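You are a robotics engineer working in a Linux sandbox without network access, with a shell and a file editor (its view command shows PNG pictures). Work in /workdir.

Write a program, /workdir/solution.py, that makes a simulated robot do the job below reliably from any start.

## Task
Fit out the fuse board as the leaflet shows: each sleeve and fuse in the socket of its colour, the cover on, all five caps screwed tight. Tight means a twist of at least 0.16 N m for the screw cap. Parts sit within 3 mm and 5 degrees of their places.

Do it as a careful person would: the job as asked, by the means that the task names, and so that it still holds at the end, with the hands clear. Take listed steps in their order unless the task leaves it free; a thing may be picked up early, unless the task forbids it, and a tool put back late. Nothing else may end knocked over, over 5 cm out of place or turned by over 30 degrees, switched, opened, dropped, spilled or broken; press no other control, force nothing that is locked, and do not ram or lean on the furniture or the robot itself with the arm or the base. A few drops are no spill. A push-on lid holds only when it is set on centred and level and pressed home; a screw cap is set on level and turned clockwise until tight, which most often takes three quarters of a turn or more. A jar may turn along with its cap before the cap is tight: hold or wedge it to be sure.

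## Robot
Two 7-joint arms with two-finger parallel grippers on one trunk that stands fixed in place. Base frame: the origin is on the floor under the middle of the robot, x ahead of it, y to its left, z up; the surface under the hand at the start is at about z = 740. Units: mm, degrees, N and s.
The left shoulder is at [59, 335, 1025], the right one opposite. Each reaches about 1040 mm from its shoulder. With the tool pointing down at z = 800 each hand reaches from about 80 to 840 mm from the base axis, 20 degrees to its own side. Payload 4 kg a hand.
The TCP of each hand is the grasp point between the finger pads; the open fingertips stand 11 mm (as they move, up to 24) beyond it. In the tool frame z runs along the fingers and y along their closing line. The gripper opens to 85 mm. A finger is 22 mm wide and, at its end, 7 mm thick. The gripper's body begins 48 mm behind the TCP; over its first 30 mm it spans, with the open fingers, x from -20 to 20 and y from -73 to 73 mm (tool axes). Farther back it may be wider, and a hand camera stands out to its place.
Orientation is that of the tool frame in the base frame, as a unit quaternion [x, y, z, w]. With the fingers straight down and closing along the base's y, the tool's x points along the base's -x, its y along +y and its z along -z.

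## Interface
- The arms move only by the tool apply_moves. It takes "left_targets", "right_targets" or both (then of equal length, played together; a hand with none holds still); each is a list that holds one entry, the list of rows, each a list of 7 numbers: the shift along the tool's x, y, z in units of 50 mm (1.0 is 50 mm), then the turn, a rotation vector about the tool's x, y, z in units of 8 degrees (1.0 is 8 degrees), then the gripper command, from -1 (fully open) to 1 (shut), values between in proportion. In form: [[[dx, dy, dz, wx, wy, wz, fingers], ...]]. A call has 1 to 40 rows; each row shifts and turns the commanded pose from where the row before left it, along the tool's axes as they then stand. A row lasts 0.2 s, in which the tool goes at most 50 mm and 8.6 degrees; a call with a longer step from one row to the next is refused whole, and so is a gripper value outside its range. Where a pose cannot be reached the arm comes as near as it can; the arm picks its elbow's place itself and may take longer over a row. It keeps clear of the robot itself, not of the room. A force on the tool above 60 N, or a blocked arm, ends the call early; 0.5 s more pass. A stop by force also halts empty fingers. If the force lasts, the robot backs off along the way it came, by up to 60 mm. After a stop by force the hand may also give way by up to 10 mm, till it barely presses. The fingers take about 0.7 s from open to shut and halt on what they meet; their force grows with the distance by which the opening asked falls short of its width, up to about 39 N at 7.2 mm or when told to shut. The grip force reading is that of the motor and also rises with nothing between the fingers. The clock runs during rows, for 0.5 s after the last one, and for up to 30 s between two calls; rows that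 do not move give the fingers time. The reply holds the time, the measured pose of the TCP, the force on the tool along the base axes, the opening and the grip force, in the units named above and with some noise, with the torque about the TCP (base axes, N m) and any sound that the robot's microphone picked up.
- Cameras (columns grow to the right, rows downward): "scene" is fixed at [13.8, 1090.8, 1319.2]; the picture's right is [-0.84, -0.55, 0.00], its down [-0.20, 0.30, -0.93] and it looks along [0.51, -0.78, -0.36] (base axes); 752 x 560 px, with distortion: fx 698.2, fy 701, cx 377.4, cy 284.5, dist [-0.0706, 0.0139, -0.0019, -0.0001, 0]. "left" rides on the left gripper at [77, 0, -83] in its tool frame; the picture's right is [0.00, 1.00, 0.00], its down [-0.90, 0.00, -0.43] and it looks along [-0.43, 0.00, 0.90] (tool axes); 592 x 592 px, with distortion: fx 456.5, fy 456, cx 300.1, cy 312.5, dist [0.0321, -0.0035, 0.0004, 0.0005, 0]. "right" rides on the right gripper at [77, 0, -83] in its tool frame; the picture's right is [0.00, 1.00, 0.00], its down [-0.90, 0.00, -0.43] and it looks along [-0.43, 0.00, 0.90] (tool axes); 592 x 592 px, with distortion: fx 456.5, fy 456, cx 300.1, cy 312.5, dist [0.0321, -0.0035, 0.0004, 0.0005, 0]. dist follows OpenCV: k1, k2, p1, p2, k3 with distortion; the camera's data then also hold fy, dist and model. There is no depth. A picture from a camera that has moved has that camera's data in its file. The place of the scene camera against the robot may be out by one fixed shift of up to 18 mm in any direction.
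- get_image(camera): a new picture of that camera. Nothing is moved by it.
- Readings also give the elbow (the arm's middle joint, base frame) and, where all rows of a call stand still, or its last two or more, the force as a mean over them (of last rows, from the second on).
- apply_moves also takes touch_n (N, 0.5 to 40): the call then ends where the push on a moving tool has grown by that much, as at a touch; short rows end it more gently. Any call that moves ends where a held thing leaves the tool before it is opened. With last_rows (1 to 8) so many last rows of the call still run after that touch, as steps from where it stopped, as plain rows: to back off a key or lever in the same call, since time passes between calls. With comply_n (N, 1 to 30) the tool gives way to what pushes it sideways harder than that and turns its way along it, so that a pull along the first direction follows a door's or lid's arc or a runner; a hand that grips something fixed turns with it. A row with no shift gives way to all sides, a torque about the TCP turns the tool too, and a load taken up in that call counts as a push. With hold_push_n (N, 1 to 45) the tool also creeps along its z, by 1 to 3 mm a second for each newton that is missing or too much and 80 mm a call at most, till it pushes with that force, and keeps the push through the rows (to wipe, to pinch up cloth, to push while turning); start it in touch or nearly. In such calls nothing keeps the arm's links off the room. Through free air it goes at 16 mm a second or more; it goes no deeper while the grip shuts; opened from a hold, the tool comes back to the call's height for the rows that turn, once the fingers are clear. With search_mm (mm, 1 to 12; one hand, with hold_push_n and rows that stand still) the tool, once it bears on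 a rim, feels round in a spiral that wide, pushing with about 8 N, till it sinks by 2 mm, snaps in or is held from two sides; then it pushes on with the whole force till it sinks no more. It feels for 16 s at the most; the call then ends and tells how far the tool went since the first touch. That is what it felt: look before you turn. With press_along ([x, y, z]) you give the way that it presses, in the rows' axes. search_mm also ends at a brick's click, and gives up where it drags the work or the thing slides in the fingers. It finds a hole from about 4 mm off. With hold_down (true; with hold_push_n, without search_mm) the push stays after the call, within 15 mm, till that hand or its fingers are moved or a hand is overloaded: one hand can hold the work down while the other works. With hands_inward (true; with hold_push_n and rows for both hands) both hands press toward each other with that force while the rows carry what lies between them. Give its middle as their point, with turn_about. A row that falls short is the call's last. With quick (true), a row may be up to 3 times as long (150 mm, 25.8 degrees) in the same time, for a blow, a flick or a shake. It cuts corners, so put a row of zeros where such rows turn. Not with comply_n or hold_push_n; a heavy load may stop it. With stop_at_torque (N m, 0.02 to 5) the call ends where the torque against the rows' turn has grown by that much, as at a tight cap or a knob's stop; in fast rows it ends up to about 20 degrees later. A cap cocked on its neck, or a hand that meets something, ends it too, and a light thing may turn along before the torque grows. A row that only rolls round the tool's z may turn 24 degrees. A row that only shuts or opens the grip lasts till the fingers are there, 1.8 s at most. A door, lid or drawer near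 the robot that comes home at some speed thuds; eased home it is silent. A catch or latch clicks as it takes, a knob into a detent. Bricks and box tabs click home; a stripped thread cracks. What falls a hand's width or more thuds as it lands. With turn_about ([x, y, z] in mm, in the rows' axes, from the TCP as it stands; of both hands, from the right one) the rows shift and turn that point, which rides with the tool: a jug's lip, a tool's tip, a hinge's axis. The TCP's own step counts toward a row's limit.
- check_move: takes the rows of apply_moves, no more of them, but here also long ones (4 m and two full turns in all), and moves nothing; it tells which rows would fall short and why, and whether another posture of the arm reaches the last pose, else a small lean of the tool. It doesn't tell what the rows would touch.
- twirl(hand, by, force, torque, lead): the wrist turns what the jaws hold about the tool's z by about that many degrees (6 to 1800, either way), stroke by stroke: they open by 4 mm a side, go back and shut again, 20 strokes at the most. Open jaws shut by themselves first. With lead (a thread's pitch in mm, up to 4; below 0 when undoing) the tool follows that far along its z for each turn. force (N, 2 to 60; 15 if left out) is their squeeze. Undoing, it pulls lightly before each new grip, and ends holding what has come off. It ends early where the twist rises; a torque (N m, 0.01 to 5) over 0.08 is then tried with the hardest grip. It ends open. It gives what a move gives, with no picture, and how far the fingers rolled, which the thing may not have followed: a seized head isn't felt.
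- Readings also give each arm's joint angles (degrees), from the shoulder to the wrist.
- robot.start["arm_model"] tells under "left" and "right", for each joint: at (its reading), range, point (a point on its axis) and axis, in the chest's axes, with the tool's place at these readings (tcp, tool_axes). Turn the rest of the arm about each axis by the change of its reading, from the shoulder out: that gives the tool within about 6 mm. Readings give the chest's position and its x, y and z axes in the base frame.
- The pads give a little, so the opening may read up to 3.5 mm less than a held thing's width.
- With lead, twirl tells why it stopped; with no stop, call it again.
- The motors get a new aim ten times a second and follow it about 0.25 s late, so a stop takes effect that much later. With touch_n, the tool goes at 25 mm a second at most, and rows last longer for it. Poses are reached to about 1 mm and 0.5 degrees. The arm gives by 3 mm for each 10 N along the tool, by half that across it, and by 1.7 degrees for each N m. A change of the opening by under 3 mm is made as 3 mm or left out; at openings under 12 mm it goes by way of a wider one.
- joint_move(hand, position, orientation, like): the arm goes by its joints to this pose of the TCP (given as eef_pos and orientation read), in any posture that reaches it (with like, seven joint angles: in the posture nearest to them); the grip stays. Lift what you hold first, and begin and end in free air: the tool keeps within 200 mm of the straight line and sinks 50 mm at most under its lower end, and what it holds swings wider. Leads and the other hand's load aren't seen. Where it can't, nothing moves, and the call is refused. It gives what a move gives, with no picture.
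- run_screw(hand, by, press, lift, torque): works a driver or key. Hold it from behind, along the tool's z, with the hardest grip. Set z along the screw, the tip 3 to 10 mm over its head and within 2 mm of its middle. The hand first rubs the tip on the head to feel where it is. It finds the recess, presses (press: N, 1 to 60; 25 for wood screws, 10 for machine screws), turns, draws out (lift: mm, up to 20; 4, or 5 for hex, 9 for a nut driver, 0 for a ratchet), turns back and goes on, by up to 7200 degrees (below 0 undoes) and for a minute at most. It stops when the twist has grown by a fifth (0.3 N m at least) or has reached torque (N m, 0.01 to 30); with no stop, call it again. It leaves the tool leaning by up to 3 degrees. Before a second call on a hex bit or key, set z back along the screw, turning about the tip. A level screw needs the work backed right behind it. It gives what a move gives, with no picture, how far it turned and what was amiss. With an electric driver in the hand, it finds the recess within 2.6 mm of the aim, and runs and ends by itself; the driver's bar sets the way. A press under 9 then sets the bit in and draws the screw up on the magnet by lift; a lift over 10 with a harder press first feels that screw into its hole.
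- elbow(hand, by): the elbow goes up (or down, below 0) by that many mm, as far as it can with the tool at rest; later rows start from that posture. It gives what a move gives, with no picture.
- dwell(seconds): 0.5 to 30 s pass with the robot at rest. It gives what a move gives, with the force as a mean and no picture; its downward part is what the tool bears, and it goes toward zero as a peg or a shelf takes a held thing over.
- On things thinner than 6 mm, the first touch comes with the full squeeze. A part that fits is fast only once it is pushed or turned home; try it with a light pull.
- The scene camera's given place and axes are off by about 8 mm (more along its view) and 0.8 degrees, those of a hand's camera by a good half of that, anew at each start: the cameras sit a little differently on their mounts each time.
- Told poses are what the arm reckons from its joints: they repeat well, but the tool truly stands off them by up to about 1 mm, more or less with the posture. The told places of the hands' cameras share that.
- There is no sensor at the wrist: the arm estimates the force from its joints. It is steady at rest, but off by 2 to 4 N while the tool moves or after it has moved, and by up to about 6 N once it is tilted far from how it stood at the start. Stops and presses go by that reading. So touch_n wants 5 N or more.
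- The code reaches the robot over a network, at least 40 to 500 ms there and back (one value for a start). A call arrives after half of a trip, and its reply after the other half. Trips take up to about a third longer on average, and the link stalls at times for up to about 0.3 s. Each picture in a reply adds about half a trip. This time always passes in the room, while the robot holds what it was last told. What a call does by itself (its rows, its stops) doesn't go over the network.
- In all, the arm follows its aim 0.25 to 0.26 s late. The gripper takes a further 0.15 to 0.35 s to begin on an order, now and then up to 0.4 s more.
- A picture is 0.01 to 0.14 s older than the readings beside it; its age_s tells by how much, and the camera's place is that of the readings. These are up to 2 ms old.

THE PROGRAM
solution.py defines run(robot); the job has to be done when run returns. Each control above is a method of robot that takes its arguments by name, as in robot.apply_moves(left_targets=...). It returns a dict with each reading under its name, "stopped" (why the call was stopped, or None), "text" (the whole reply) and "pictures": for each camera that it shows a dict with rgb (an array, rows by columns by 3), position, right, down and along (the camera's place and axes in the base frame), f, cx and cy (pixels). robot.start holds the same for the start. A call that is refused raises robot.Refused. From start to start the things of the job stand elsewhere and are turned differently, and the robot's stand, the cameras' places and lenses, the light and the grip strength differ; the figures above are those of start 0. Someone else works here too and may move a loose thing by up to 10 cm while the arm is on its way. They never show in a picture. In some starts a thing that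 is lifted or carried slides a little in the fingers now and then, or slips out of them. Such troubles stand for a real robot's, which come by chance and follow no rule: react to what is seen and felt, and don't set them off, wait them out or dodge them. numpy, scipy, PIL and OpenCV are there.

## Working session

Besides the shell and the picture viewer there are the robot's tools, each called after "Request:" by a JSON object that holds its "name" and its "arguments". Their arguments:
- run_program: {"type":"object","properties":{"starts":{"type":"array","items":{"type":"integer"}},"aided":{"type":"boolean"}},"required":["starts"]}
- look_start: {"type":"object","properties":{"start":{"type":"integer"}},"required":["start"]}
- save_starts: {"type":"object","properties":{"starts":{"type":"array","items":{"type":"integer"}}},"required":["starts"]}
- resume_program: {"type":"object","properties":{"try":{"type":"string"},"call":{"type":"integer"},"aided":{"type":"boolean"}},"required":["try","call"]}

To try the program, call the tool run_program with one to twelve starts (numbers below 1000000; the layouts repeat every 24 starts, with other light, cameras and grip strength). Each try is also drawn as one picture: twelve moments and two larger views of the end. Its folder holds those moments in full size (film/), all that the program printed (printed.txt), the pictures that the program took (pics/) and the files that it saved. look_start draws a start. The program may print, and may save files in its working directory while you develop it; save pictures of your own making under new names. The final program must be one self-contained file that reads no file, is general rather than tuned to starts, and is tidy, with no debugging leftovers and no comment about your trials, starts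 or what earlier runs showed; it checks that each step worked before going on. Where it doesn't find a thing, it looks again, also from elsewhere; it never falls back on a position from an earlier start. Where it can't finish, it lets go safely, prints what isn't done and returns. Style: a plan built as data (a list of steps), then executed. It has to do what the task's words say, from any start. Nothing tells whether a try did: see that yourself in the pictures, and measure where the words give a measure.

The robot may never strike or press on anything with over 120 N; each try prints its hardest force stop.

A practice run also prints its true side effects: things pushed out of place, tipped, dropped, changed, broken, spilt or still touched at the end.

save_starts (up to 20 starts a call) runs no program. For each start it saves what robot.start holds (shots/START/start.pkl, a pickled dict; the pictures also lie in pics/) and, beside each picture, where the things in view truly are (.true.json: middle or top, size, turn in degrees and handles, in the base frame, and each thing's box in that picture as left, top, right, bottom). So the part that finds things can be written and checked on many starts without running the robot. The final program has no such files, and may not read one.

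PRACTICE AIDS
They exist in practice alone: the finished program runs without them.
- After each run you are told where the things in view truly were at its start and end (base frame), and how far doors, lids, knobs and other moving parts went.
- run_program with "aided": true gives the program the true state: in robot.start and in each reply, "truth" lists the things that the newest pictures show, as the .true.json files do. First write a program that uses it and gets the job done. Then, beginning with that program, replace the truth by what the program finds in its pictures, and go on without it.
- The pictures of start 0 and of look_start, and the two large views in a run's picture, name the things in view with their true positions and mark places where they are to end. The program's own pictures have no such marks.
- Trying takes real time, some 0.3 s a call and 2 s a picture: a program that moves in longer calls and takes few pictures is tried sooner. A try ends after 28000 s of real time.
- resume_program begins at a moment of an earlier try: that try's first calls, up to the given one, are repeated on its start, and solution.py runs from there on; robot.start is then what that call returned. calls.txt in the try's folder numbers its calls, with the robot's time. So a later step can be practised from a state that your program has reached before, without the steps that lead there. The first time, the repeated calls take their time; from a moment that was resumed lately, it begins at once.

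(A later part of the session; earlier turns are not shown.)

```bash
cd /workdir; cat src/c_view.py src/d_board.py src/e_shapes.py
```

```text
# ------------------------------------------------------------------------------ pictures

COLOURS = ("green", "red", "grey", "blue", "yellow")
TINTS = COLOURS + ("white", "brass", "black", "wood", "table")


def ramp(value, zero, one):
    return np.clip((value - zero) / (one - zero), 0.0, 1.0)


def tint_maps(rgb):
    """How well each pixel matches each of TINTS, from 0 to 255."""
    hue, _, value = cv2.split(cv2.cvtColor(rgb, cv2.COLOR_RGB2HSV))
    vivid = (value - rgb.min(-1)) / (value + 8.0)

    def near(centre, spread):
        return ramp(np.abs(wrap(hue - centre)), spread + 8, spread)

    table = near(207, 10) * ramp(vivid, 0.1, 0.15) * ramp(vivid, 0.48, 0.4)
    level = value / (np.median(value[table > 0.5]) if table.mean() > 0.02 else 150.0)
    maps = {"green": near(131, 22) * ramp(vivid, 0.12, 0.3),
            "red": near(1, 12) * ramp(vivid, 0.2, 0.45),
            "grey": ramp(vivid, 0.17, 0.09) * ramp(level, 1.5, 1.25) * ramp(level, 0.1, 0.25),
            "blue": near(221, 11) * ramp(vivid, 0.38, 0.52),
            "yellow": near(55, 12) * ramp(vivid, 0.25, 0.45),
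            "white": ramp(vivid, 0.28, 0.14) * ramp(level, 0.6, 1.0) * (1.0 - table),
            "brass": near(44, 14) * ramp(vivid, 0.25, 0.5),
            "black": np.maximum(ramp(level, 0.6, 0.4), 0.35 * ramp(vivid, 0.4, 0.3)) * (1.0 - table),
            "wood": near(43, 14) * ramp(vivid, 0.14, 0.26) * ramp(level, 0.6, 0.9),
            "table": table}
    return np.stack([(255 * maps[tint]).astype(np.uint8) for tint in TINTS], -1)


class View:
    """One picture of a hand's camera, with the place it was taken from."""

    def __init__(self, picture, hand):
        self.hand, self.raw = hand, picture["rgb"]
        self.size = np.array(self.raw.shape[1::-1])
        left, _, right = np.linalg.svd(np.array([picture["right"], picture["down"], picture["along"]]).T)
        self.told_pos, self.told_rot = hand.pos - hand.bias + hand.rot @ hand.camera_at, left @ right
        self.focal = np.array([picture["f"], picture["fy"]])
        self.centre = np.array([picture["cx"], picture["cy"]])
        self.lens = picture["dist"]
        self.fingers = [hand.pos + box(*ranges) @ hand.rot.T for ranges in finger_boxes(hand.width)]
        self.develop()

    def place(self, mount, bias):
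        self.eye = self.told_pos + bias + self.told_rot @ mount[:3]
        self.rot = self.told_rot @ turn(mount[3:])

    def develop(self):
        """Apply what is known of the camera by now."""
        self.place(self.hand.mount, self.hand.bias)
        self.tints = tint_maps(self.softened(0.7))
        self.slopes = {}
        self.unmask()

    def softened(self, blur):
        gains = np.float32(self.hand.gains)
        return cv2.GaussianBlur(np.minimum(self.raw * gains, 255 * gains.min()), (0, 0), blur)

    def unmask(self, fingers=True):
        """Start the record of what hides what: for each pixel, the height up to which things are hidden."""
        self.hidden = np.zeros(self.raw.shape[:2], np.uint16)
        for corners in self.fingers if fingers else ():
            self.mask(corners, 9999, grow=6)

    def mask(self, points, height, grow=0):
        ahead = points[(points - self.eye) @ self.rot[:, 2] > 12.0]
        if len(ahead) > 2:
            patch = np.zeros(self.hidden.shape, np.uint8)
            hull = cv2.convexHull(np.clip(self.project(ahead), -8000, 8000).round().astype(np.int32))
            cv2.fillConvexPoly(patch, hull, 1)
            cv2.polylines(patch, [hull], True, int(grow >= 0), 1 + 2 * abs(grow))
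            np.maximum(self.hidden, np.uint16(height), out=self.hidden, where=patch > 0)

    def project(self, points):
        local = (points - self.eye) @ self.rot
        depth = np.maximum(local[..., 2], 1.0)
        x, y = local[..., 0] / depth, local[..., 1] / depth
        k1, k2, p1, p2 = self.lens[:4]
        r2 = np.minimum(x * x + y * y, 2.0)
        radial = 1.0 + r2 * (k1 + k2 * r2) + 2 * p1 * y + 2 * p2 * x
        return np.stack([x * radial + p2 * r2, y * radial + p1 * r2], -1) * self.focal + self.centre

    def pixels(self, points):
        """The rows and columns that show these points, and whether they are in sight."""
        spots = np.rint(self.project(points)).astype(np.int32)
        inside = np.clip(spots, 3, self.size - 4)
        rows, columns = inside[..., 1], inside[..., 0]
        return rows, columns, (inside == spots).all(-1) & (self.hidden[rows, columns] < points[..., 2])

    def covers(self, points, radius):
        """Whether balls around these points reach into the picture."""
        local = (points - self.eye) @ self.rot
        return np.abs(local[..., :2]).max(-1) < 0.68 * local[..., 2] + radius

    def normals(self, points, tangents):
        along = unit(self.project(points + 0.3 * tangents) - self.project(points))
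        return np.stack([-along[..., 1], along[..., 0]], -1)

    def scale(self, point):
        """Pixels per mm at this point."""
        return self.focal[0] / max((point - self.eye) @ self.rot[:, 2], 60.0)

    def slope(self, rows, columns, blur):
        """The colour gradient's tensor at these pixels and this blur, in contrast across the edge."""
        blur = 2 ** round(np.log2(max(blur, 1.0)))
        if blur not in self.slopes:
            soft = self.softened(blur)
            gain = 0.31 * np.hypot(blur, 1.0) / (soft.max(-1, keepdims=True) + 50.0)
            gx, gy = ((cv2.Sobel(soft, -1, *order) * gain)[blur // 2::blur, blur // 2::blur]
                      for order in ((1, 0), (0, 1)))
            self.slopes[blur] = np.stack([gx * gx, gx * gy, gy * gy]).mean(-1).astype(np.float16)
        tensor = self.slopes[blur]
        last_row, last_column = np.array(tensor.shape[1:]) - 1
        return np.float32(tensor[:, np.minimum(rows // blur, last_row), np.minimum(columns // blur, last_column)])

    def edge_support(self, points, tangents, blur):
        """How clearly (0 to 1) an edge runs along each tangent, and whether its point is in sight."""
        rows, columns, seen = self.pixels(points)
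        xx, xy, yy = self.slope(rows, columns, blur)
        nx, ny = np.moveaxis(self.normals(points, tangents), -1, 0)
        across = np.abs(nx * nx * xx + 2 * nx * ny * xy + ny * ny * yy)
        contrast = np.maximum(np.sqrt(across) - 1.2 * np.sqrt(np.abs(xx + yy - across)), 0.0)
        return contrast ** 2 / (contrast ** 2 + 0.08 ** 2), seen

    def snap(self, points, tangents, reach, keys=None):
        """Find the edges nearest to these points: their pixels, their normals and which were found.

        A key weighs red, green and blue such that the sum rises outward across that edge.
        """
        spots, normals = self.project(points), self.normals(points, tangents)
        steps = np.arange(-reach - 1.0, reach + 1.1, 0.25)
        line = (spots[:, None] + steps[:, None] * normals[:, None]).astype(np.float32)
        colours = cv2.remap(np.float32(self.raw), line, None, cv2.INTER_LINEAR, borderMode=cv2.BORDER_REPLICATE)
        jumps, steps = colours[:, 8:] - colours[:, :-8], steps[4:-4]
        strength = norm(jumps) / 1.7 if keys is None else (jumps * keys[:, None]).sum(-1)
        best = (strength * (1.0 - 0.5 * (steps / reach) ** 2)).argmax(1)
        peak = strength[np.arange(len(best)), best]
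        weight = np.maximum(strength - 0.6 * peak[:, None], 0) * (np.abs(steps - steps[best, None]) < 1.6)
        offset = (weight * steps).sum(1) / (weight.sum(1) + 1e-6)
        found = self.pixels(points)[2] & (peak > 7.0) & (best > 0) & (best < len(steps) - 1)
        return spots + offset[:, None] * normals, normals, found

    def plan_view(self, grid, tint):
        """One tint at the points of a grid; NaN where they are out of sight."""
        rows, columns, seen = self.pixels(grid)
        return np.where(seen, self.tints[rows, columns, TINTS.index(tint)] / 255.0, np.nan)


def fit_edges(views, outline, guess, slack, reaches):
    """Adjust the values so that outline(values, view) lies on the edges in the views.

    outline gives points, tangents, which of them can be seen, and keys (see View.snap).
    slack tells how far each value is thought to be from the guess at most.
    """
    values = guess = np.array(guess, float)
    for reach in reaches:
        marks = []
        for view in views:
            points, tangents, visible, keys = outline(values, view)
            spots, normals, found = view.snap(points, tangents, reach, keys)
            marks.append((view, spots, normals, found & (visible > 0)))

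        def misses(trial):
            gaps = []
            for view, spots, normals, found in marks:
                points = outline(trial, view)[0]
                gaps.append(((view.project(points) - spots) * normals).sum(1)[found])
            return np.concatenate(gaps + [(trial - guess) / slack * 0.3])

        values = least_squares(misses, values, loss="cauchy", f_scale=max(reach / 4, 0.5), x_scale=slack,
                               diff_step=1e-6, max_nfev=15).x
    return values


# ----------------------------------------------------------------------------- the board

PITCH = 60.0                        # from socket to socket; COLOURS is their order from the left
PLATE, COLLAR, RIM = 10.2, 25.9, 35.9       # heights over the table: label, white collar, brass ring
PATCH_X, PATCH_SIZE = -40.75, np.array([12.4, 52.8])
RING = 16.04


def table_grid(height, step, around=(0.0, 0.0), reach=np.inf):
    """A level grid of points at this height over the table."""
    ranges = np.clip(np.array(around[:2]) + [[-reach], [reach]], *AREA).T
    x, y = np.meshgrid(*(np.arange(low, high, step) for low, high in ranges), indexing="ij")
    return np.stack([x, y, np.full_like(x, TABLE + height)], -1)


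def blobs(mask, grid):
    """The outlines, in mm, of the patches in a mask on a grid."""
    outlines, _ = cv2.findContours(mask.astype(np.uint8), cv2.RETR_EXTERNAL, cv2.CHAIN_APPROX_NONE)
    return [grid[outline[:, 0, 1], outline[:, 0, 0], :2].astype(np.float32) for outline in outlines]


def rectangle(outline):
    """The middle, the direction of the long side, the length and the width of an outline."""
    middle, (first, second), angle = cv2.minAreaRect(outline)
    return np.array(middle), angle + (0 if first > second else 90), max(first, second), min(first, second)


@dataclass
class Board:
    """The middle socket's place on the table, and the direction from the labels to the sockets."""
    x: float
    y: float
    yaw: float

    def at(self, local):
        return np.asarray(local, float) @ turn(UP * self.yaw).T + [self.x, self.y, TABLE]

    @staticmethod
    def offset(colour):
        return (2 - COLOURS.index(colour)) * PITCH

    def socket(self, colour, height=0.0):
        return self.at([0.0, self.offset(colour), height])

    def patch(self, colour):
        return self.at([PATCH_X, self.offset(colour), PLATE])

    def solids(self):
        """The lugs, the plate, the plinth and the sockets."""
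        parts = [box((-31, -6), (-186, 186), (0, 5)), box((-80, 43), (-165, 165), (0, PLATE)),
                 box((-23, 23), (-147, 147), (PLATE, 16.5))]
        for colour in COLOURS:
            middle = [0.0, self.offset(colour), 0.0]
            parts += [middle + np.vstack([circle(radius, 16, low), circle(radius, 16, high)])
                      for radius, low, high in ((19.0, 16.5, COLLAR), (RING, COLLAR, RIM))]
        return [self.at(part) for part in parts]


def board_marks():
    """Edges of the bare board in its own frame: points, outward directions, keys and facing.

    Facing is 1 for an edge that shows on its far side only, -1 on its near side, else 0.
    """
    keys = {"green": (1, 0, 0), "red": (0, 1, 0), "grey": (0, 1, 0), "blue": (1, 0, 0), "yellow": (0, 0, 1)}
    marks = []
    for colour in COLOURS:
        socket = np.array([0.0, Board.offset(colour), 0.0])
        for out in heading(np.arange(0.0, 360.0, 90.0)):
            along = np.cross(UP, out)
            half, length = np.abs(out[:2]) @ PATCH_SIZE / 2, np.abs(along[:2]) @ PATCH_SIZE
            for shift in np.linspace(-0.35, 0.35, int(length // 8) + 3) * length:
                marks.append((socket + [PATCH_X, 0, PLATE] + out * half + along * shift, out, keys[colour], 0))
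        for out in heading(np.arange(0.0, 360.0, 30.0)):
            marks.append((socket + UP * RIM + out * RING, out, (-0.75, 0, 1), 1))
            marks.append((socket + UP * COLLAR + out * RING, out, (-0.75, 0, 1), -1))
    return [np.array(column, float) for column in zip(*marks)]


def label_patches(view):
    """The coloured patches of the label that a view shows whole: colour, pixel and the board they imply."""
    grid, found = table_grid(PLATE, 1.5, view.eye, 450.0), []
    for colour in ("green", "red", "blue", "yellow"):
        for outline in blobs(view.plan_view(grid, colour) > 0.5, grid):
            middle, direction, length, width = rectangle(outline)
            if abs(length - PATCH_SIZE[1]) < 5.0 and abs(width - PATCH_SIZE[0]) < 4.0:
                yaw = direction % 180.0 - 90.0
                x, y = middle - Board(0.0, 0.0, yaw).patch(colour)[:2]
                found.append((colour, view.project(np.append(middle, TABLE + PLATE)), (x, y, yaw)))
    return found


def find_board(views):
    """The board's rough place, by the vote of its label's patches."""
    votes = np.array([vote for view in views for _, _, vote in label_patches(view)]).reshape(-1, 3)
    agreeing = max((votes[norm(votes - vote) < 25.0] for vote in votes), key=len, default=[])
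    if len(agreeing) < 3:
        raise Trouble("the board is nowhere to be seen")
    return Board(*np.median(agreeing, 0))


def calibrate(hands, views, rough):
    """Find the board's exact place together with each camera's mount and white balance."""
    def unpack(values, view):
        errors = values[3:].reshape(-1, 8)[hands.index(view.hand)]
        view.place(errors[:6], np.append(errors[6:], 0.0))
        return Board(*values[:3])

    def patch_misses(values):
        gaps = [(values - guess) / slack]
        for view, colour, pixel in patches:
            middle = unpack(values, view).patch(colour)
            gaps.append(view.project(middle) - pixel)
        return np.concatenate(gaps)

    def outline(values, view):
        board = unpack(values, view)
        points, outward = board.at(local), out @ turn(UP * board.yaw).T
        away = (unit(points - view.eye) * outward).sum(1)
        return points, np.cross(UP, outward), (facing == 0) | (facing * away > 0.03), keys

    local, out, keys, facing = board_marks()
    guess = np.array([rough.x, rough.y, rough.yaw] + [0.0] * 8 * len(hands))
    slack = np.array([30.0, 30.0, 10.0] + ([8.0] * 3 + [1.0] * 3 + [0.3, 0.3]) * len(hands))
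    patches = [(view, colour, pixel) for view in views for colour, pixel, vote in label_patches(view)
               if norm(vote - guess[:3]) < 30.0]
    values = least_squares(patch_misses, guess, loss="soft_l1", x_scale=slack).x
< truncated lines 305-308 >
...       gaps, greys = [], []
        for view in (view for view in views if view.hand is hand):
            points, tangents, visible, _ = outline(values, view)
            spots, _, found = view.snap(points, tangents, 4, keys)
            gaps += norm(spots - view.project(points))[found & visible].tolist()
            rows, columns, seen = view.pixels(board.patch("grey") + np.mgrid[-3:4, -18:19, 0:1].reshape(3, -1).T)
            greys += view.raw[rows[seen], columns[seen]].tolist()
        if len(gaps) < 200 or np.median(gaps) > 0.8 or not greys:
            raise Trouble(f"the {hand.side} camera could not be matched to the board")
        grey = np.array(greys, float) + 1.0
        hand.mount, hand.bias = errors[:6], np.append(errors[6:], 0.0)
        hand.gains = np.median(grey.mean(1, keepdims=True) / grey, 0)
        hand.take(hand.reply)
    for view in views:
        view.develop()
    return board


# ---------------------------------------------------------------------- how things look

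ELEVATIONS = np.arange(-90.0, 91.0, 5.0)
SURE = 0.35         # a match that needs no rival to be tried


def line(start, end, count):
    """Points along a straight edge, each with the stretch of the edge that it stands for."""
    stretch = (np.array(end, float) - start) / count
    return [(start + stretch * (k + 0.5), stretch) for k in range(count)]


def hoop(middle, axis, radius):
    """The same for a circular edge around the x or the z axis."""
    spokes = np.roll(circle(radius, 16), axis[0], 1)
    return [(middle + spoke, np.cross(axis, spoke) * np.pi / 8) for spoke in spokes]


class Shape:
    """A kind of thing: its edges, points of a known tint, and the solids it fills.

    They are given in its own frame, which has z along the thing's axis and x upward. A shape's
    pose is a position and an axis; the poses in which it can rest are (height, axes) pairs.
    """

    def __init__(self, edges, paints, solids, rests, grain):
        self.points, self.stretches = (np.array(column, float) for column in zip(*sum(edges, [])))
        self.lines = np.repeat(np.eye(len(edges)), [len(edge) for edge in edges], 0)
        self.spots = np.array([spot for spot, _ in paints], float)
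        self.tints = np.array([TINTS.index(tint) for _, tint in paints])
        self.groups = self.tints[:, None] == np.unique(self.tints)
        self.solids, self.rests = solids, rests
        self.grain = grain      # the step in which it is sought
        self.reach = norm(self.points).max()

    def frame(self, axis, front=UP):
        front = front + [1e-4, 0.0, 0.0]
        front = unit(front - axis * (front * axis).sum(-1, keepdims=True))
        return np.stack([front, np.cross(axis, front), axis], -2)

    def bodies(self, pos, axis, up=UP):
        return [pos + solid @ self.frame(axis, up) for solid in self.solids]

    def edges(self, pos, axis, eye):
        """Points on the edges, their tangents, and how much of each shows from the eye."""
        frame = self.frame(axis)
        points = pos[..., None, :] + self.points @ frame
        shares = norm(self.stretches) / norm(self.stretches).sum()
        return points, unit(self.stretches) @ frame, np.broadcast_to(shares, points.shape[:-1])

    def paints(self, pos, axis, eye):
        """The tinted points, and how much of each shows from the eye."""
        spots = pos[..., None, :] + self.spots @ self.frame(axis)
        return spots, np.full(spots.shape[:-1], 1.0 / len(self.spots))


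class Round(Shape):
    """A turned part, with its middle as origin; its frame's x turns toward whoever looks at it.

    The profile runs from foot to top and the rings show as edges; both hold (height, radius).
    Bands are (height, radius, tint, upward part of the surface's normal).
    """

    def __init__(self, profile, rings, bands, rests, grain):
        heights, radii = np.array(profile, float).T
        self.length, self.radius = heights[-1], radii.max()
        half = self.length / 2
        self.outline = heights - half, radii
        edges = [hoop(UP * (z - half), (0, 0, 1), r) for z, r in rings]
        edges += [line([0, side * r0, z0 - half], [0, side * r1, z1 - half], int(z1 - z0) // 3)
                  for (z0, r0), (z1, r1) in zip(profile, profile[1:]) for side in (-1, 1) if z1 - z0 > 4]
        paints = [(spot, tint) for z, r, tint, _ in bands for spot in circle(r, 8, z - half)]
        normals = np.vstack([circle(np.sqrt(1.0 - up ** 2), 8, up) for *_, up in bands])
        solid = np.vstack([circle(r, 16, z - half) for z, r in profile])
        ways = {"upright": (half, UP[None]), "inverted": (half, -UP[None]),
                "lying": (self.radius, heading(np.arange(0.0, 360.0, 20.0)))}
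        super().__init__(edges, paints, [solid], [ways[rest] for rest in rests], grain)
        self.flanks = np.abs(self.points[:, 1]) * self.lines[:, len(rings):].any(1)
        self.edge_shares = self.shares(self.points, lambda rays: norm(np.cross(rays, self.stretches)))
        self.paint_shares = self.shares(self.spots, lambda rays: np.maximum((rays * normals).sum(1) - 0.2, 0.0))

    def shares(self, points, weigh):
        """For each of ELEVATIONS, each point's share in what an eye there sees."""
        table = []
        for level, up, _ in heading(ELEVATIONS):
            rays = unit(200.0 * np.array([level, 0.0, up]) - points)
            sight = points[:, None] + np.arange(1.0, 60.0)[:, None] * rays[:, None]
            inside = norm(sight[..., :2]) < np.interp(sight[..., 2], *self.outline, left=0, right=0) - 0.4
            weights = weigh(rays) * ~inside.any(1)
            table.append(weights / max(weights.sum(), 1e-6))
        return np.array(table)

    def seen_from(self, pos, axis, eye):
        elevation = np.degrees(np.arcsin(np.clip((unit(eye - pos) * axis).sum(-1), -1.0, 1.0)))
        return self.frame(axis, eye - pos), np.rint((elevation + 90.0) / 5.0).astype(int)

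    def edges(self, pos, axis, eye):
        frame, level = self.seen_from(pos, axis, eye)
        near = np.minimum(self.flanks / (norm(np.cross(eye - pos, axis))[..., None] + 1.0), 0.5)
        bulge = (1.0 / np.sqrt(1.0 - near ** 2) - 1.0) * self.points[:, 1]
        points = pos[..., None, :] + self.points @ frame + bulge[..., None] * frame[..., None, 1, :]
        return points, unit(self.stretches) @ frame, self.edge_shares[level]

    def paints(self, pos, axis, eye):
        frame, level = self.seen_from(pos, axis, eye)
        return pos[..., None, :] + self.spots @ frame, self.paint_shares[level]


class Bar(Shape):
    """A level bar with its middle as origin, and holes in its top: (place along it, radius)."""

    def __init__(self, length, width, height, tint, holes=()):
        self.length, self.radius, self.top = length, width / 2, height / 2
        corners = box([self.top], [-width / 2, width / 2], [-length / 2, length / 2])
        edges = [line(corners[start], corners[end], count)
                 for start, end, count in ((0, 1, 24), (2, 3, 24), (0, 2, 6), (1, 3, 6))]
        edges += [hoop([self.top, 0, place], (1, 0, 0), radius) for place, radius in holes]
        spots = box([self.top], [-0.38 * width, 0.38 * width], np.linspace(-0.47, 0.47, 16) * length)
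        paints = [(spot, tint) for spot in spots]
        solid = box([-self.top, self.top], [-width / 2, width / 2], [-length / 2, length / 2])
        super().__init__(edges, paints, [solid], [(self.top, heading(np.arange(0.0, 180.0, 4.0)))], 6.0)


def leaflet():
    """A card that stands like a tent and faces the robot; the origin is the middle of its front foot."""
    half, face, slope = 210.3, np.array([0.866, 0.5, 0.0]), 0.577
    edges = [line(-half * UP, half * UP, 20)] + [line(end * UP, end * UP + 120 * face, 6) for end in (-half, half)]
    paints = [(face * up + UP * along, "white") for up in (12, 40) for along in np.linspace(-200, 200, 9)]
    paints += [([-4, -15, along], "table") for along in np.linspace(-200, 200, 9)]
    solids = [box([back / slope, min((back + 15) / slope, 270)], [back, 310 - back], [-half, half])
              for back in range(0, 151, 15)]
    return Shape(edges, paints, solids, [(4.0, heading(np.arange(50.0, 131.0, 4.0)))], 10.0)


def tip_radius(colour):
    return 3.0 + COLOURS.index(colour)


def sleeve(colour):
    mouth = tip_radius(colour) + 1.8
    brim = (mouth + 10.75) / 2
    return Round([(0, 10.75), (19, 10.75)], [(0, 10.75), (0, mouth - 1.2), (19, 10.75), (19, mouth), (18.9, mouth - 1.2)],
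                 [(19, brim, colour, 1), (0, brim, colour, -1), (6, 10.75, colour, 0), (14, 10.75, colour, 0)],
                 ("upright", "lying"), 3.0)


def fuse(colour):
    tip = tip_radius(colour)
    return Round([(0, tip), (15, tip), (15.1, 8.5), (16.5, 10.5), (44, 10.5), (47.5, 7.5), (50, 7)],
                 [(0, tip), (16.3, 10.3), (32, 10.5), (43.7, 10.5), (50, 7), (50, 4.5)],
                 [(50, 2.0, colour, 1), (36.5, 10.5, colour, 0), (40.5, 10.5, colour, 0),
                  (45.7, 9.0, "white", 0.65), (19, 10.5, "white", 0), (31, 10.5, "white", 0)],
                 ("upright", "lying", "inverted"), 3.0)


CAP = Round([(0, 13.3), (16, 13.3), (16.1, 15.5), (18, 17), (45, 17), (50, 13.9)],
            [(0, 13.3), (16.3, 16.5), (50, 13.9), (50, 5.7)],
            [(4, 13.3, "brass", 0), (11, 13.3, "brass", 0), (22, 17, "white", 0), (32, 17, "white", 0),
             (42, 17, "white", 0), (50, 10, "white", 1)],
            ("lying", "upright", "inverted"), 5.0)
COVER = Bar(302.0, 54.0, 24.0, "black", [(Board.offset(colour), 17.7) for colour in COLOURS])
RACK = Bar(249.0, 48.0, 22.0, "wood")


def tint_match(shape, pos, axis, views):
    """How well (0 to 1) the views show the shape's tints at each of these poses."""
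    sums, counts, due = np.zeros((3, len(pos), shape.groups.shape[1]))
    for view in views:
        near = np.flatnonzero(view.covers(pos, shape.reach))
        spots, shares = shape.paints(pos[near], axis[near], view.eye)
        rows, columns, seen = view.pixels(spots)
        sums[near] += (shares * seen * view.tints[rows, columns, shape.tints] / 255.0) @ shape.groups
        counts[near] += (shares * seen) @ shape.groups
        due[near] = np.maximum(due[near], shares @ shape.groups)
    return np.prod((sums + 0.005) / (counts + 0.1 * due + 0.01), 1) ** (1.0 / shape.groups.shape[1])


def edge_match(shape, pos, axis, views, blur=0.0):
    """How well (0 to 1) the views show each and all of the shape's edges at each pose, and how much they see."""
    sums, counts = np.zeros((2, len(pos), shape.lines.shape[1]))
    for view in views:
        near = np.flatnonzero(view.covers(pos, shape.reach))
        if len(near):
            points, tangents, shares = shape.edges(pos[near], axis[near], view.eye)
            support, seen = view.edge_support(points, tangents, max(blur, 0.6) * view.scale(pos[near[0]]))
            sums[near] += (shares * seen * support) @ shape.lines
            counts[near] += (shares * seen) @ shape.lines
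    seen = counts.sum(1) + 1e-6
    logs = np.log(0.08 + 0.92 * sums / (counts + 1e-6))
    return np.exp((counts * logs).sum(1) / seen) * seen / (seen + 0.15), seen


def spread(pos, axis, shifts, spin, moves):
    """All poses that come of these ones by each move: multiples of two shifts and of one turn."""
    return ((pos[:, None] + moves[:, :2] @ shifts).reshape(-1, 3),
            np.einsum("mij,nj->nmi", turn(moves[:, 2:] * spin), axis).reshape(-1, 3))


def climb(shape, pos, axis, score, plane):
    """The best score and pose near these poses, by ever finer steps in a plane and turns within it."""
    pivot = np.cross(*plane)
    moves = box((-1, 0, 1), (-1, 0, 1), (-1, 0, 1) if abs(axis[0] @ pivot) < 0.7 else (0,))
    for step, kept in zip(shape.grain / np.array([2.0, 4.0, 8.0]), (12, 4, 2)):
        best = np.argsort(-score(pos, axis, step))[:kept]
        pos, axis = spread(pos[best], axis[best], plane * step, pivot * 80.0 * step / shape.reach, moves)
    scores = score(pos, axis, 0.0)
    return scores.max(), pos[scores.argmax()], axis[scores.argmax()]


def search(shape, cells, views):
    """The best match of a shape that rests on one of these points: score, position and axis."""
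    def score(pos, axis, blur):
        return np.sqrt(tint_match(shape, pos, axis, views)) * edge_match(shape, pos, axis, views, blur)[0] ** 2

    found = [(0.0, None, None)]
    for height, axes in shape.rests:
        places = cells + UP * height
        tints = np.array([tint_match(shape, places, np.broadcast_to(axis, places.shape), views) for axis in axes])
        which, where = np.unravel_index(np.argsort(-tints, None)[:600], tints.shape)
        if tints.max(initial=0.0) > 0.2:
            found.append(climb(shape, places[where], axes[which], score, LEVEL))
        if found[-1][0] > SURE:
            break
    return max(found, key=lambda match: match[0])


def fit_pose(shape, pos, axis, views, shifts, turns, reach):
    """Lay a shape on the edges in the views by moving it along shifts and about turns.

    The length of each shift and turn tells how far off the pose may be that way.
    """
    shifts, turns = np.reshape(shifts, (-1, 3)), np.reshape(turns, (-1, 3))

    def pose(values):
        return pos + values[:len(shifts)] @ shifts, turn(values[len(shifts):] @ turns) @ axis

    def outline(values, view):
        points, tangents, shares = shape.edges(*pose(values), view.eye)
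        return points, tangents, shares > 0.12 * shares.max(), None

    views = [view for view in views if view.covers(pos, shape.reach)]
    count = len(shifts) + len(turns)
    return pose(fit_edges(views, outline, np.zeros(count), np.ones(count), (reach, 2.5, 1.5)))


def fit_held(shape, pos, axis, view, tool):
    """The pose of a part that was last known in this one, between fingers that have these axes.

    It can only have slid and turned in the plane of the pads. A shift along the line of sight
    hardly shows, so that is believed only if it makes the outline fit clearly better.
    """
    def score(pos, axis):
        return edge_match(shape, pos, axis, [view])[0]

    def refined(pos, axis, shifts, doubt):
        pos, axis = fit_pose(shape, pos, axis, [view], shifts, [2.0 * closing, 0.5 * UP], 6.0)
        return score(pos[None], axis[None])[0] - doubt, pos, axis

    view.unmask(fingers=False)
    closing, sight = tool[:, 1], unit(pos - view.eye)
    across = np.cross(sight, closing)
    fits = [(0.3, pos, axis), refined(pos, axis, [across, closing], 0.0), refined(pos, axis, tool.T, 0.1)]
    if max(fit[0] for fit in fits) < 0.4:
        slides = box(range(-17, 18), range(-4, 5), range(-5, 6))
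        slid = spread(pos[None], axis[None], np.array([0.7 * across, 3.0 * sight]), 4.0 * closing, slides)
        best = np.argmax(score(*slid) - 0.004 * norm(slid[0] - pos) - 0.3 * norm(slid[1] - axis))
        fits.append(refined(slid[0][best], slid[1][best], tool.T, 0.1))
    return max(fits, key=lambda fit: fit[0])[1:]
```

```bash
cd /workdir; cat src/f_world.py src/g_plan.py
```

```text
# ------------------------------------------------------------------ what is on the table

@dataclass
class Handling:
    """Where a kind of part is taken, measured along its axis from its middle; the first choices are the best."""
    flank: tuple        # the stretch that is as wide as the part
    levels: tuple       # the point that the fingers aim at
    depths: tuple       # how far the fingertips go past that point


HANDLING = {"sleeve": Handling((-9.5, 9.5), (7.5, 2.0), (4.0, 1.0)),
            "cover": Handling((-75.0, 75.0), (0.0, 30.0, -30.0, 60.0, -60.0), (4.0, 0.0)),
            "fuse": Handling((-8.0, 19.0), (11.0, 5.0), (10.0, 6.0, 2.0)),
            "cap": Handling((-7.0, 20.0), (8.0, 14.0, 0.0), (11.0, 6.0))}


@dataclass(eq=False)
class Thing:
    """One thing; its position is None while it is not known where it is."""
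    kind: str
    shape: Shape
    colour: str = None
    pos: np.ndarray = None
    axis: np.ndarray = None
    fitted: bool = False

    def bodies(self):
        return [] if self.pos is None else self.shape.bodies(self.pos, self.axis)


class World:
    """The board and the things around it, kept up to date from pictures."""
    FOUND, STILL_THERE, IN_SEAT = 0.27, 0.42, 0.43      # the least scores that count as seeing a thing

    def __init__(self, board, views):
        self.board = board
        grid = table_grid(0.0, 6.0)
        bare = np.any([view.plan_view(grid, "table") > 0.5 for view in views], 0)
        self.top = cv2.convexHull(max(blobs(ndimage.binary_opening(bare, iterations=3), grid), key=cv2.contourArea))
        plain_last = sorted(COLOURS, key=lambda colour: colour == "grey")
        self.leaflet, self.rack = Thing("leaflet", leaflet()), Thing("rack", RACK)
        self.cover = Thing("cover", COVER)
        self.caps = [Thing("cap", CAP) for _ in COLOURS]
        self.fuses = {colour: Thing("fuse", fuse(colour), colour) for colour in plain_last}
        self.sleeves = {colour: Thing("sleeve", sleeve(colour), colour) for colour in plain_last}
        self.things = [self.leaflet, self.rack, self.cover, *self.caps, *self.fuses.values(), *self.sleeves.values()]

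    def solids(self, things):
        return self.board.solids() + [body for thing in things for body in thing.bodies()]

    def terrain(self, but=None):
        return Terrain(self.solids(thing for thing in self.things if thing is not but))

    def lost(self):
        return [thing for thing in self.things if thing.pos is None]

    @staticmethod
    def hide(views, solids, above=3.0):
        """Blank out these solids in the views, for all that is not this much above them."""
        for view, solid in itertools.product(views, solids):
            if view.covers(solid.mean(0), norm(solid - solid.mean(0)).max()):
                view.mask(solid, solid[:, 2].max() + above, grow=2)

    def likely_cells(self, shape, views):
        """Points on the table, or on what is fixed to it, near which the views show a shape's main tint."""
        grid = table_grid(shape.rests[0][0], shape.grain)
        tinted = np.zeros(grid.shape[:2], bool)
        for view in views:
            near = view.covers(grid, 0.0)
            tinted[near] |= view.plan_view(grid[near], TINTS[shape.tints[0]]) > 0.4
        cells = grid[ndimage.binary_dilation(tinted, iterations=int(np.ceil(12.0 / shape.grain)))]
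        cells = cells[np.array([cv2.pointPolygonTest(self.top, cell[:2], True) for cell in cells]) > 12.0]
        ground = Terrain(self.solids(thing for thing in self.things if thing.fitted or thing is self.rack))
        cells[:, 2] = ground.heights(cells)[0]
        return cells

    def check(self, thing, views):
        """Measure a thing again if the views show its place; it is lost if it is not there."""
        views = [view for view in views if view.scale(thing.pos) > 0.9]
        if edge_match(thing.shape, thing.pos[None], thing.axis[None], views)[1] > 0.4:
            reach = min(3.0 * max(view.scale(thing.pos) for view in views), 9.0)
            pos, axis = fit_pose(thing.shape, thing.pos, thing.axis, views, 3.0 * LEVEL, 3.0 * UP, reach)
            there = edge_match(thing.shape, pos[None], axis[None], views)[0] > self.STILL_THERE
            thing.pos, thing.axis = (pos, axis) if there else (None, None)

    def observe(self, views):
        """Check the things that the views should show, then look in them for those that are lost."""
        self.hide(views, self.solids(thing for thing in self.things if thing.fitted))
        for thing in self.things:
            if thing.pos is not None and not thing.fitted:
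                if thing is not self.leaflet:
                    self.check(thing, views)
                self.hide(views, thing.bodies())
        for thing in self.lost():
            score, pos, axis = search(thing.shape, self.likely_cells(thing.shape, views), views)
            if score > self.FOUND:
                thing.pos, thing.axis = fit_pose(thing.shape, pos, axis, views, 3.0 * LEVEL, 3.0 * UP, 3.0)
                self.hide(views, thing.bodies())

    def height_over(self, part, place, view):
        """How far above its seat the view shows a part, upright in it; None if it is not there."""
        self.hide([view], self.solids(thing for thing in self.things if thing.fitted and thing is not part), -1.0)
        shifts = box((-0.6, 0.0, 0.6), (-0.6, 0.0, 0.6), np.arange(-4.0, 20.0, 0.5))
        scores = edge_match(part.shape, place.pos + shifts, np.broadcast_to(place.axis, shifts.shape), [view])[0]
        return shifts[scores.argmax(), 2] if scores.max() > self.IN_SEAT else None


# -------------------------------------------------------------------- choosing the grips

HOVER = 62.0        # how far above its grip a hand stops to look
YAWS = np.arange(0.0, 360.0, 15.0)
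TILTS = (0.0, 12.0, -12.0, 25.0, -25.0, 37.0, -35.0, 50.0, 60.0)


@dataclass
class Place:
    """Where a part is to be put, and how far above that it may be let go."""
    pos: np.ndarray
    axis: np.ndarray
    short: float = 2.0
    fixed: bool = False         # a seat on the board, not a free place on the table
    either_way: bool = False


@dataclass
class Hold:
    """How a part sits in the tool frame, and the openings at which it is held and let go."""
    pos: np.ndarray
    axis: np.ndarray
    width: float
    opening: float

    def in_room(self, hand):
        return hand.pos + hand.rot @ self.pos, hand.rot @ self.axis

    def with_part_at(self, hand, pos, axis):
        """The hold as it is with the part in this pose; the fingers keep it in their middle."""
        return replace(self, pos=(pos - hand.pos) @ hand.rot * [1.0, 0.0, 1.0], axis=axis @ hand.rot)

    def placings(self, place):
        """The tool poses that put the part at a place."""
        lean, upright = bearing([-self.axis[2], self.axis[0]]), place.axis[2] > 0.5
        if abs(self.axis[1]) > 0.7:
            tilts = () if upright else (0.0, 25.0)
        else:
            tilts = (lean,) if upright else (wrap(lean - 90.0), wrap(lean + 90.0))
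        for tilt in (tilt for tilt in tilts if -48.0 < tilt < 82.0):
            yaw = bearing(place.axis) - bearing(Pose(place.pos, 0.0, tilt).rot @ self.axis)
            for yaw in YAWS if upright else (yaw, yaw + 180.0)[:1 + place.either_way]:
                pose = Pose(place.pos + UP * place.short, yaw, tilt)
                yield pose.moved(-pose.rot @ self.pos)


@dataclass
class Move:
    """One hand takes a part at the pick pose and puts it at a place."""
    hand: Hand
    pick: Pose
    hold: Hold
    place: Place


class Planner:
    """Finds the next move that brings one part toward its seat, among the things as they stand now."""

    def __init__(self, world, hands, part, clearance=1.5):
        self.hands, self.part, self.terrain = hands, part, world.terrain(but=part)
        self.clearance = clearance      # wanted under the fingers; below 0 they may come to rest on something

    def cost(self, hand, pose, width, opening):
        """How unwelcome a pose is for reach and room; infinite if it cannot be taken."""
        strain = max(hand.arm.strain(pose), hand.arm.strain(pose.moved(UP * HOVER)))
        if strain > 1.0:
            return np.inf
        room = self.terrain.headroom(pose.carries(finger_points(width, opening))) - self.clearance
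        if room[0] < 0.0:
            return np.inf
        body = self.terrain.headroom(pose.carries(BODY))[1:] - 6.0
        tight = 0.8 * (room[1] < 0.0) + 0.25 * (room[2] < 0.0) + 0.8 * (body[1] < 8.0)
        return np.inf if body[0] < 0.0 else 2.0 * strain ** 2 + tight + (pose.tilt / 60.0) ** 2

    def grips(self, pos, axis):
        """All ways to take the part in this pose: how much each is disliked, the tool's pose and the hold."""
        shape, handling = self.part.shape, HANDLING[self.part.kind]
        flank = pos + np.linspace(*handling.flank, 31)[:, None] * axis
        level = abs(axis[2]) < 0.7
        for yaw, tilt in itertools.product(bearing(axis) + YAWS[::6] if level else YAWS, TILTS):
            rot = Pose(pos, yaw, tilt).rot
            by_ends = abs(rot[:, 1] @ axis) > 0.7
            width = shape.length if by_ends else 2 * shape.radius
            choices = (0.0,) if by_ends else handling.levels, handling.depths, (6.5, 3.5)
            for ranks in itertools.product(*(range(len(choice)) for choice in choices)) if width < 70.0 else ():
                along, depth, gap = (choice[rank] for choice, rank in zip(choices, ranks))
                pose = Pose(pos + along * axis - rot[:, 2] * (fingertip(width) - depth), yaw, tilt)
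                x, _, z = ((flank - pose.pos) @ rot).T
                if np.max(fingertip(width) - z, where=np.abs(x) < PAD - 1.0, initial=0.0) > 3.9:
                    hold = Hold((pos - pose.pos) @ rot, axis @ rot, width, width + 2 * gap)
                    yield 0.35 * sum(ranks) + by_ends, pose, hold

    def picks(self, pos, axis):
        rated = [(dislike + self.cost(hand, pose, hold.width, hold.opening) + self.detour(hand, pose), hand, pose, hold)
                 for dislike, pose, hold in self.grips(pos, axis) for hand in self.hands]
        return sorted((pick for pick in rated if pick[0] < np.inf), key=lambda pick: pick[0])

    @staticmethod
    def detour(hand, pose):
        return 0.0 if hand.is_at(pose.moved(UP * HOVER), 14.0) else 0.5

    def placings(self, hand, hold, place):
        rated = [(self.cost(hand, pose, hold.width, hold.opening), pose) for pose in hold.placings(place)]
        return sorted((placing for placing in rated if placing[0] < np.inf), key=lambda placing: placing[0])

    def load(self, hold):
        return self.part.shape.bodies(hold.pos, hold.axis, np.array([0.0, 0.0, -1.0]))

    def carry(self, hand, joints, start, hold, place):
        """The best pose to which the arm can really bring the held part for this place, or None."""
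        def with_turn(placing):
            return placing[0] + min(abs(wrap(placing[1].yaw - start.yaw)) / 30.0, 0.3)

        for _, pose in sorted(self.placings(hand, hold, place), key=with_turn)[:5]:
            if hand.arm.route(joints, start, pose, self.terrain, hold.width, self.load(hold)):
                return pose
        return None

    def move(self, picks, place):
        """The best of these picks from which the part can be brought to a place, or None."""
        costs, options = {}, []
        for cost, hand, pose, hold in picks:
            key = hand, hold.opening, *np.round(hold.pos), *np.round(hold.axis, 1)
            if key not in costs:
                costs[key] = min((cost for cost, _ in self.placings(hand, hold, place)), default=np.inf)
            if costs[key] < np.inf:
                options.append((cost + costs[key], hand, pose, hold))
        tried = set()
        for _, hand, pose, hold in sorted(options, key=lambda option: option[0]):
            if (hand, pose.yaw, pose.tilt) not in tried and len(tried) < 8:
                tried.add((hand, pose.yaw, pose.tilt))
                joints = hand.joints_at(pose, self.terrain, hold.opening)
                if joints is not None and self.carry(hand, joints, pose, hold, place):
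                    return Move(hand, pose, hold, place)
        return None

    def stages(self):
        """Free places at which the part can be put down to be taken afresh, the handiest first."""
        shape = self.part.shape
        spots = box(np.arange(330.0, 640.0, 20.0), np.arange(-420.0, 421.0, 20.0), [TABLE])
        free = ndimage.distance_transform_edt(self.terrain.maps[0, ::4, ::4] <= TABLE) * 4.0
        room = free[tuple(((spots[:, :2] - AREA[0]) / 4.0).astype(int).T)] - shape.reach
        spots, room, chosen = spots[room > 15.0], room[room > 15.0], []
        for middle in (0.0, -180.0, 180.0) if len(spots) else ():
            chosen.append(spots[np.argmin(norm(spots - [470.0, middle, TABLE]) - 3.0 * np.minimum(room, 55.0))])
        rests = sorted(shape.rests[:2], key=lambda rest: len(rest[1]))
        return [Place(spot + UP * height, axis) for height, axes in rests for spot in chosen
                for axis in axes[::max(len(axes) // 6, 1)]]

    def move_aside(self):
        """A move that takes the part to a free place some way off, or None."""
        picks = self.picks(self.part.pos, self.part.axis)
        moves = (self.move(picks, stage) for stage in self.stages() if norm(stage.pos - self.part.pos) > 100.0)
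        return next(filter(None, moves), None)

    def next_move(self, seat):
        """The first move of the shortest way to the seat, which has up to two stops on the table; or None."""
        picks = self.picks(self.part.pos, self.part.axis)
        move = self.move(picks, seat)
        if move or not picks:
            return move
        reached = []
        for stage in self.stages():
            move = self.move(picks, stage)
            if move:
                reached.append((move, self.picks(stage.pos, stage.axis)))
                if self.move(reached[-1][1], seat):
                    return move
        for stage in self.stages() if reached else ():
            if self.move(self.picks(stage.pos, stage.axis), seat):
                for move, onward in reached:
                    if self.move(onward, stage):
                        return move
        return None
```

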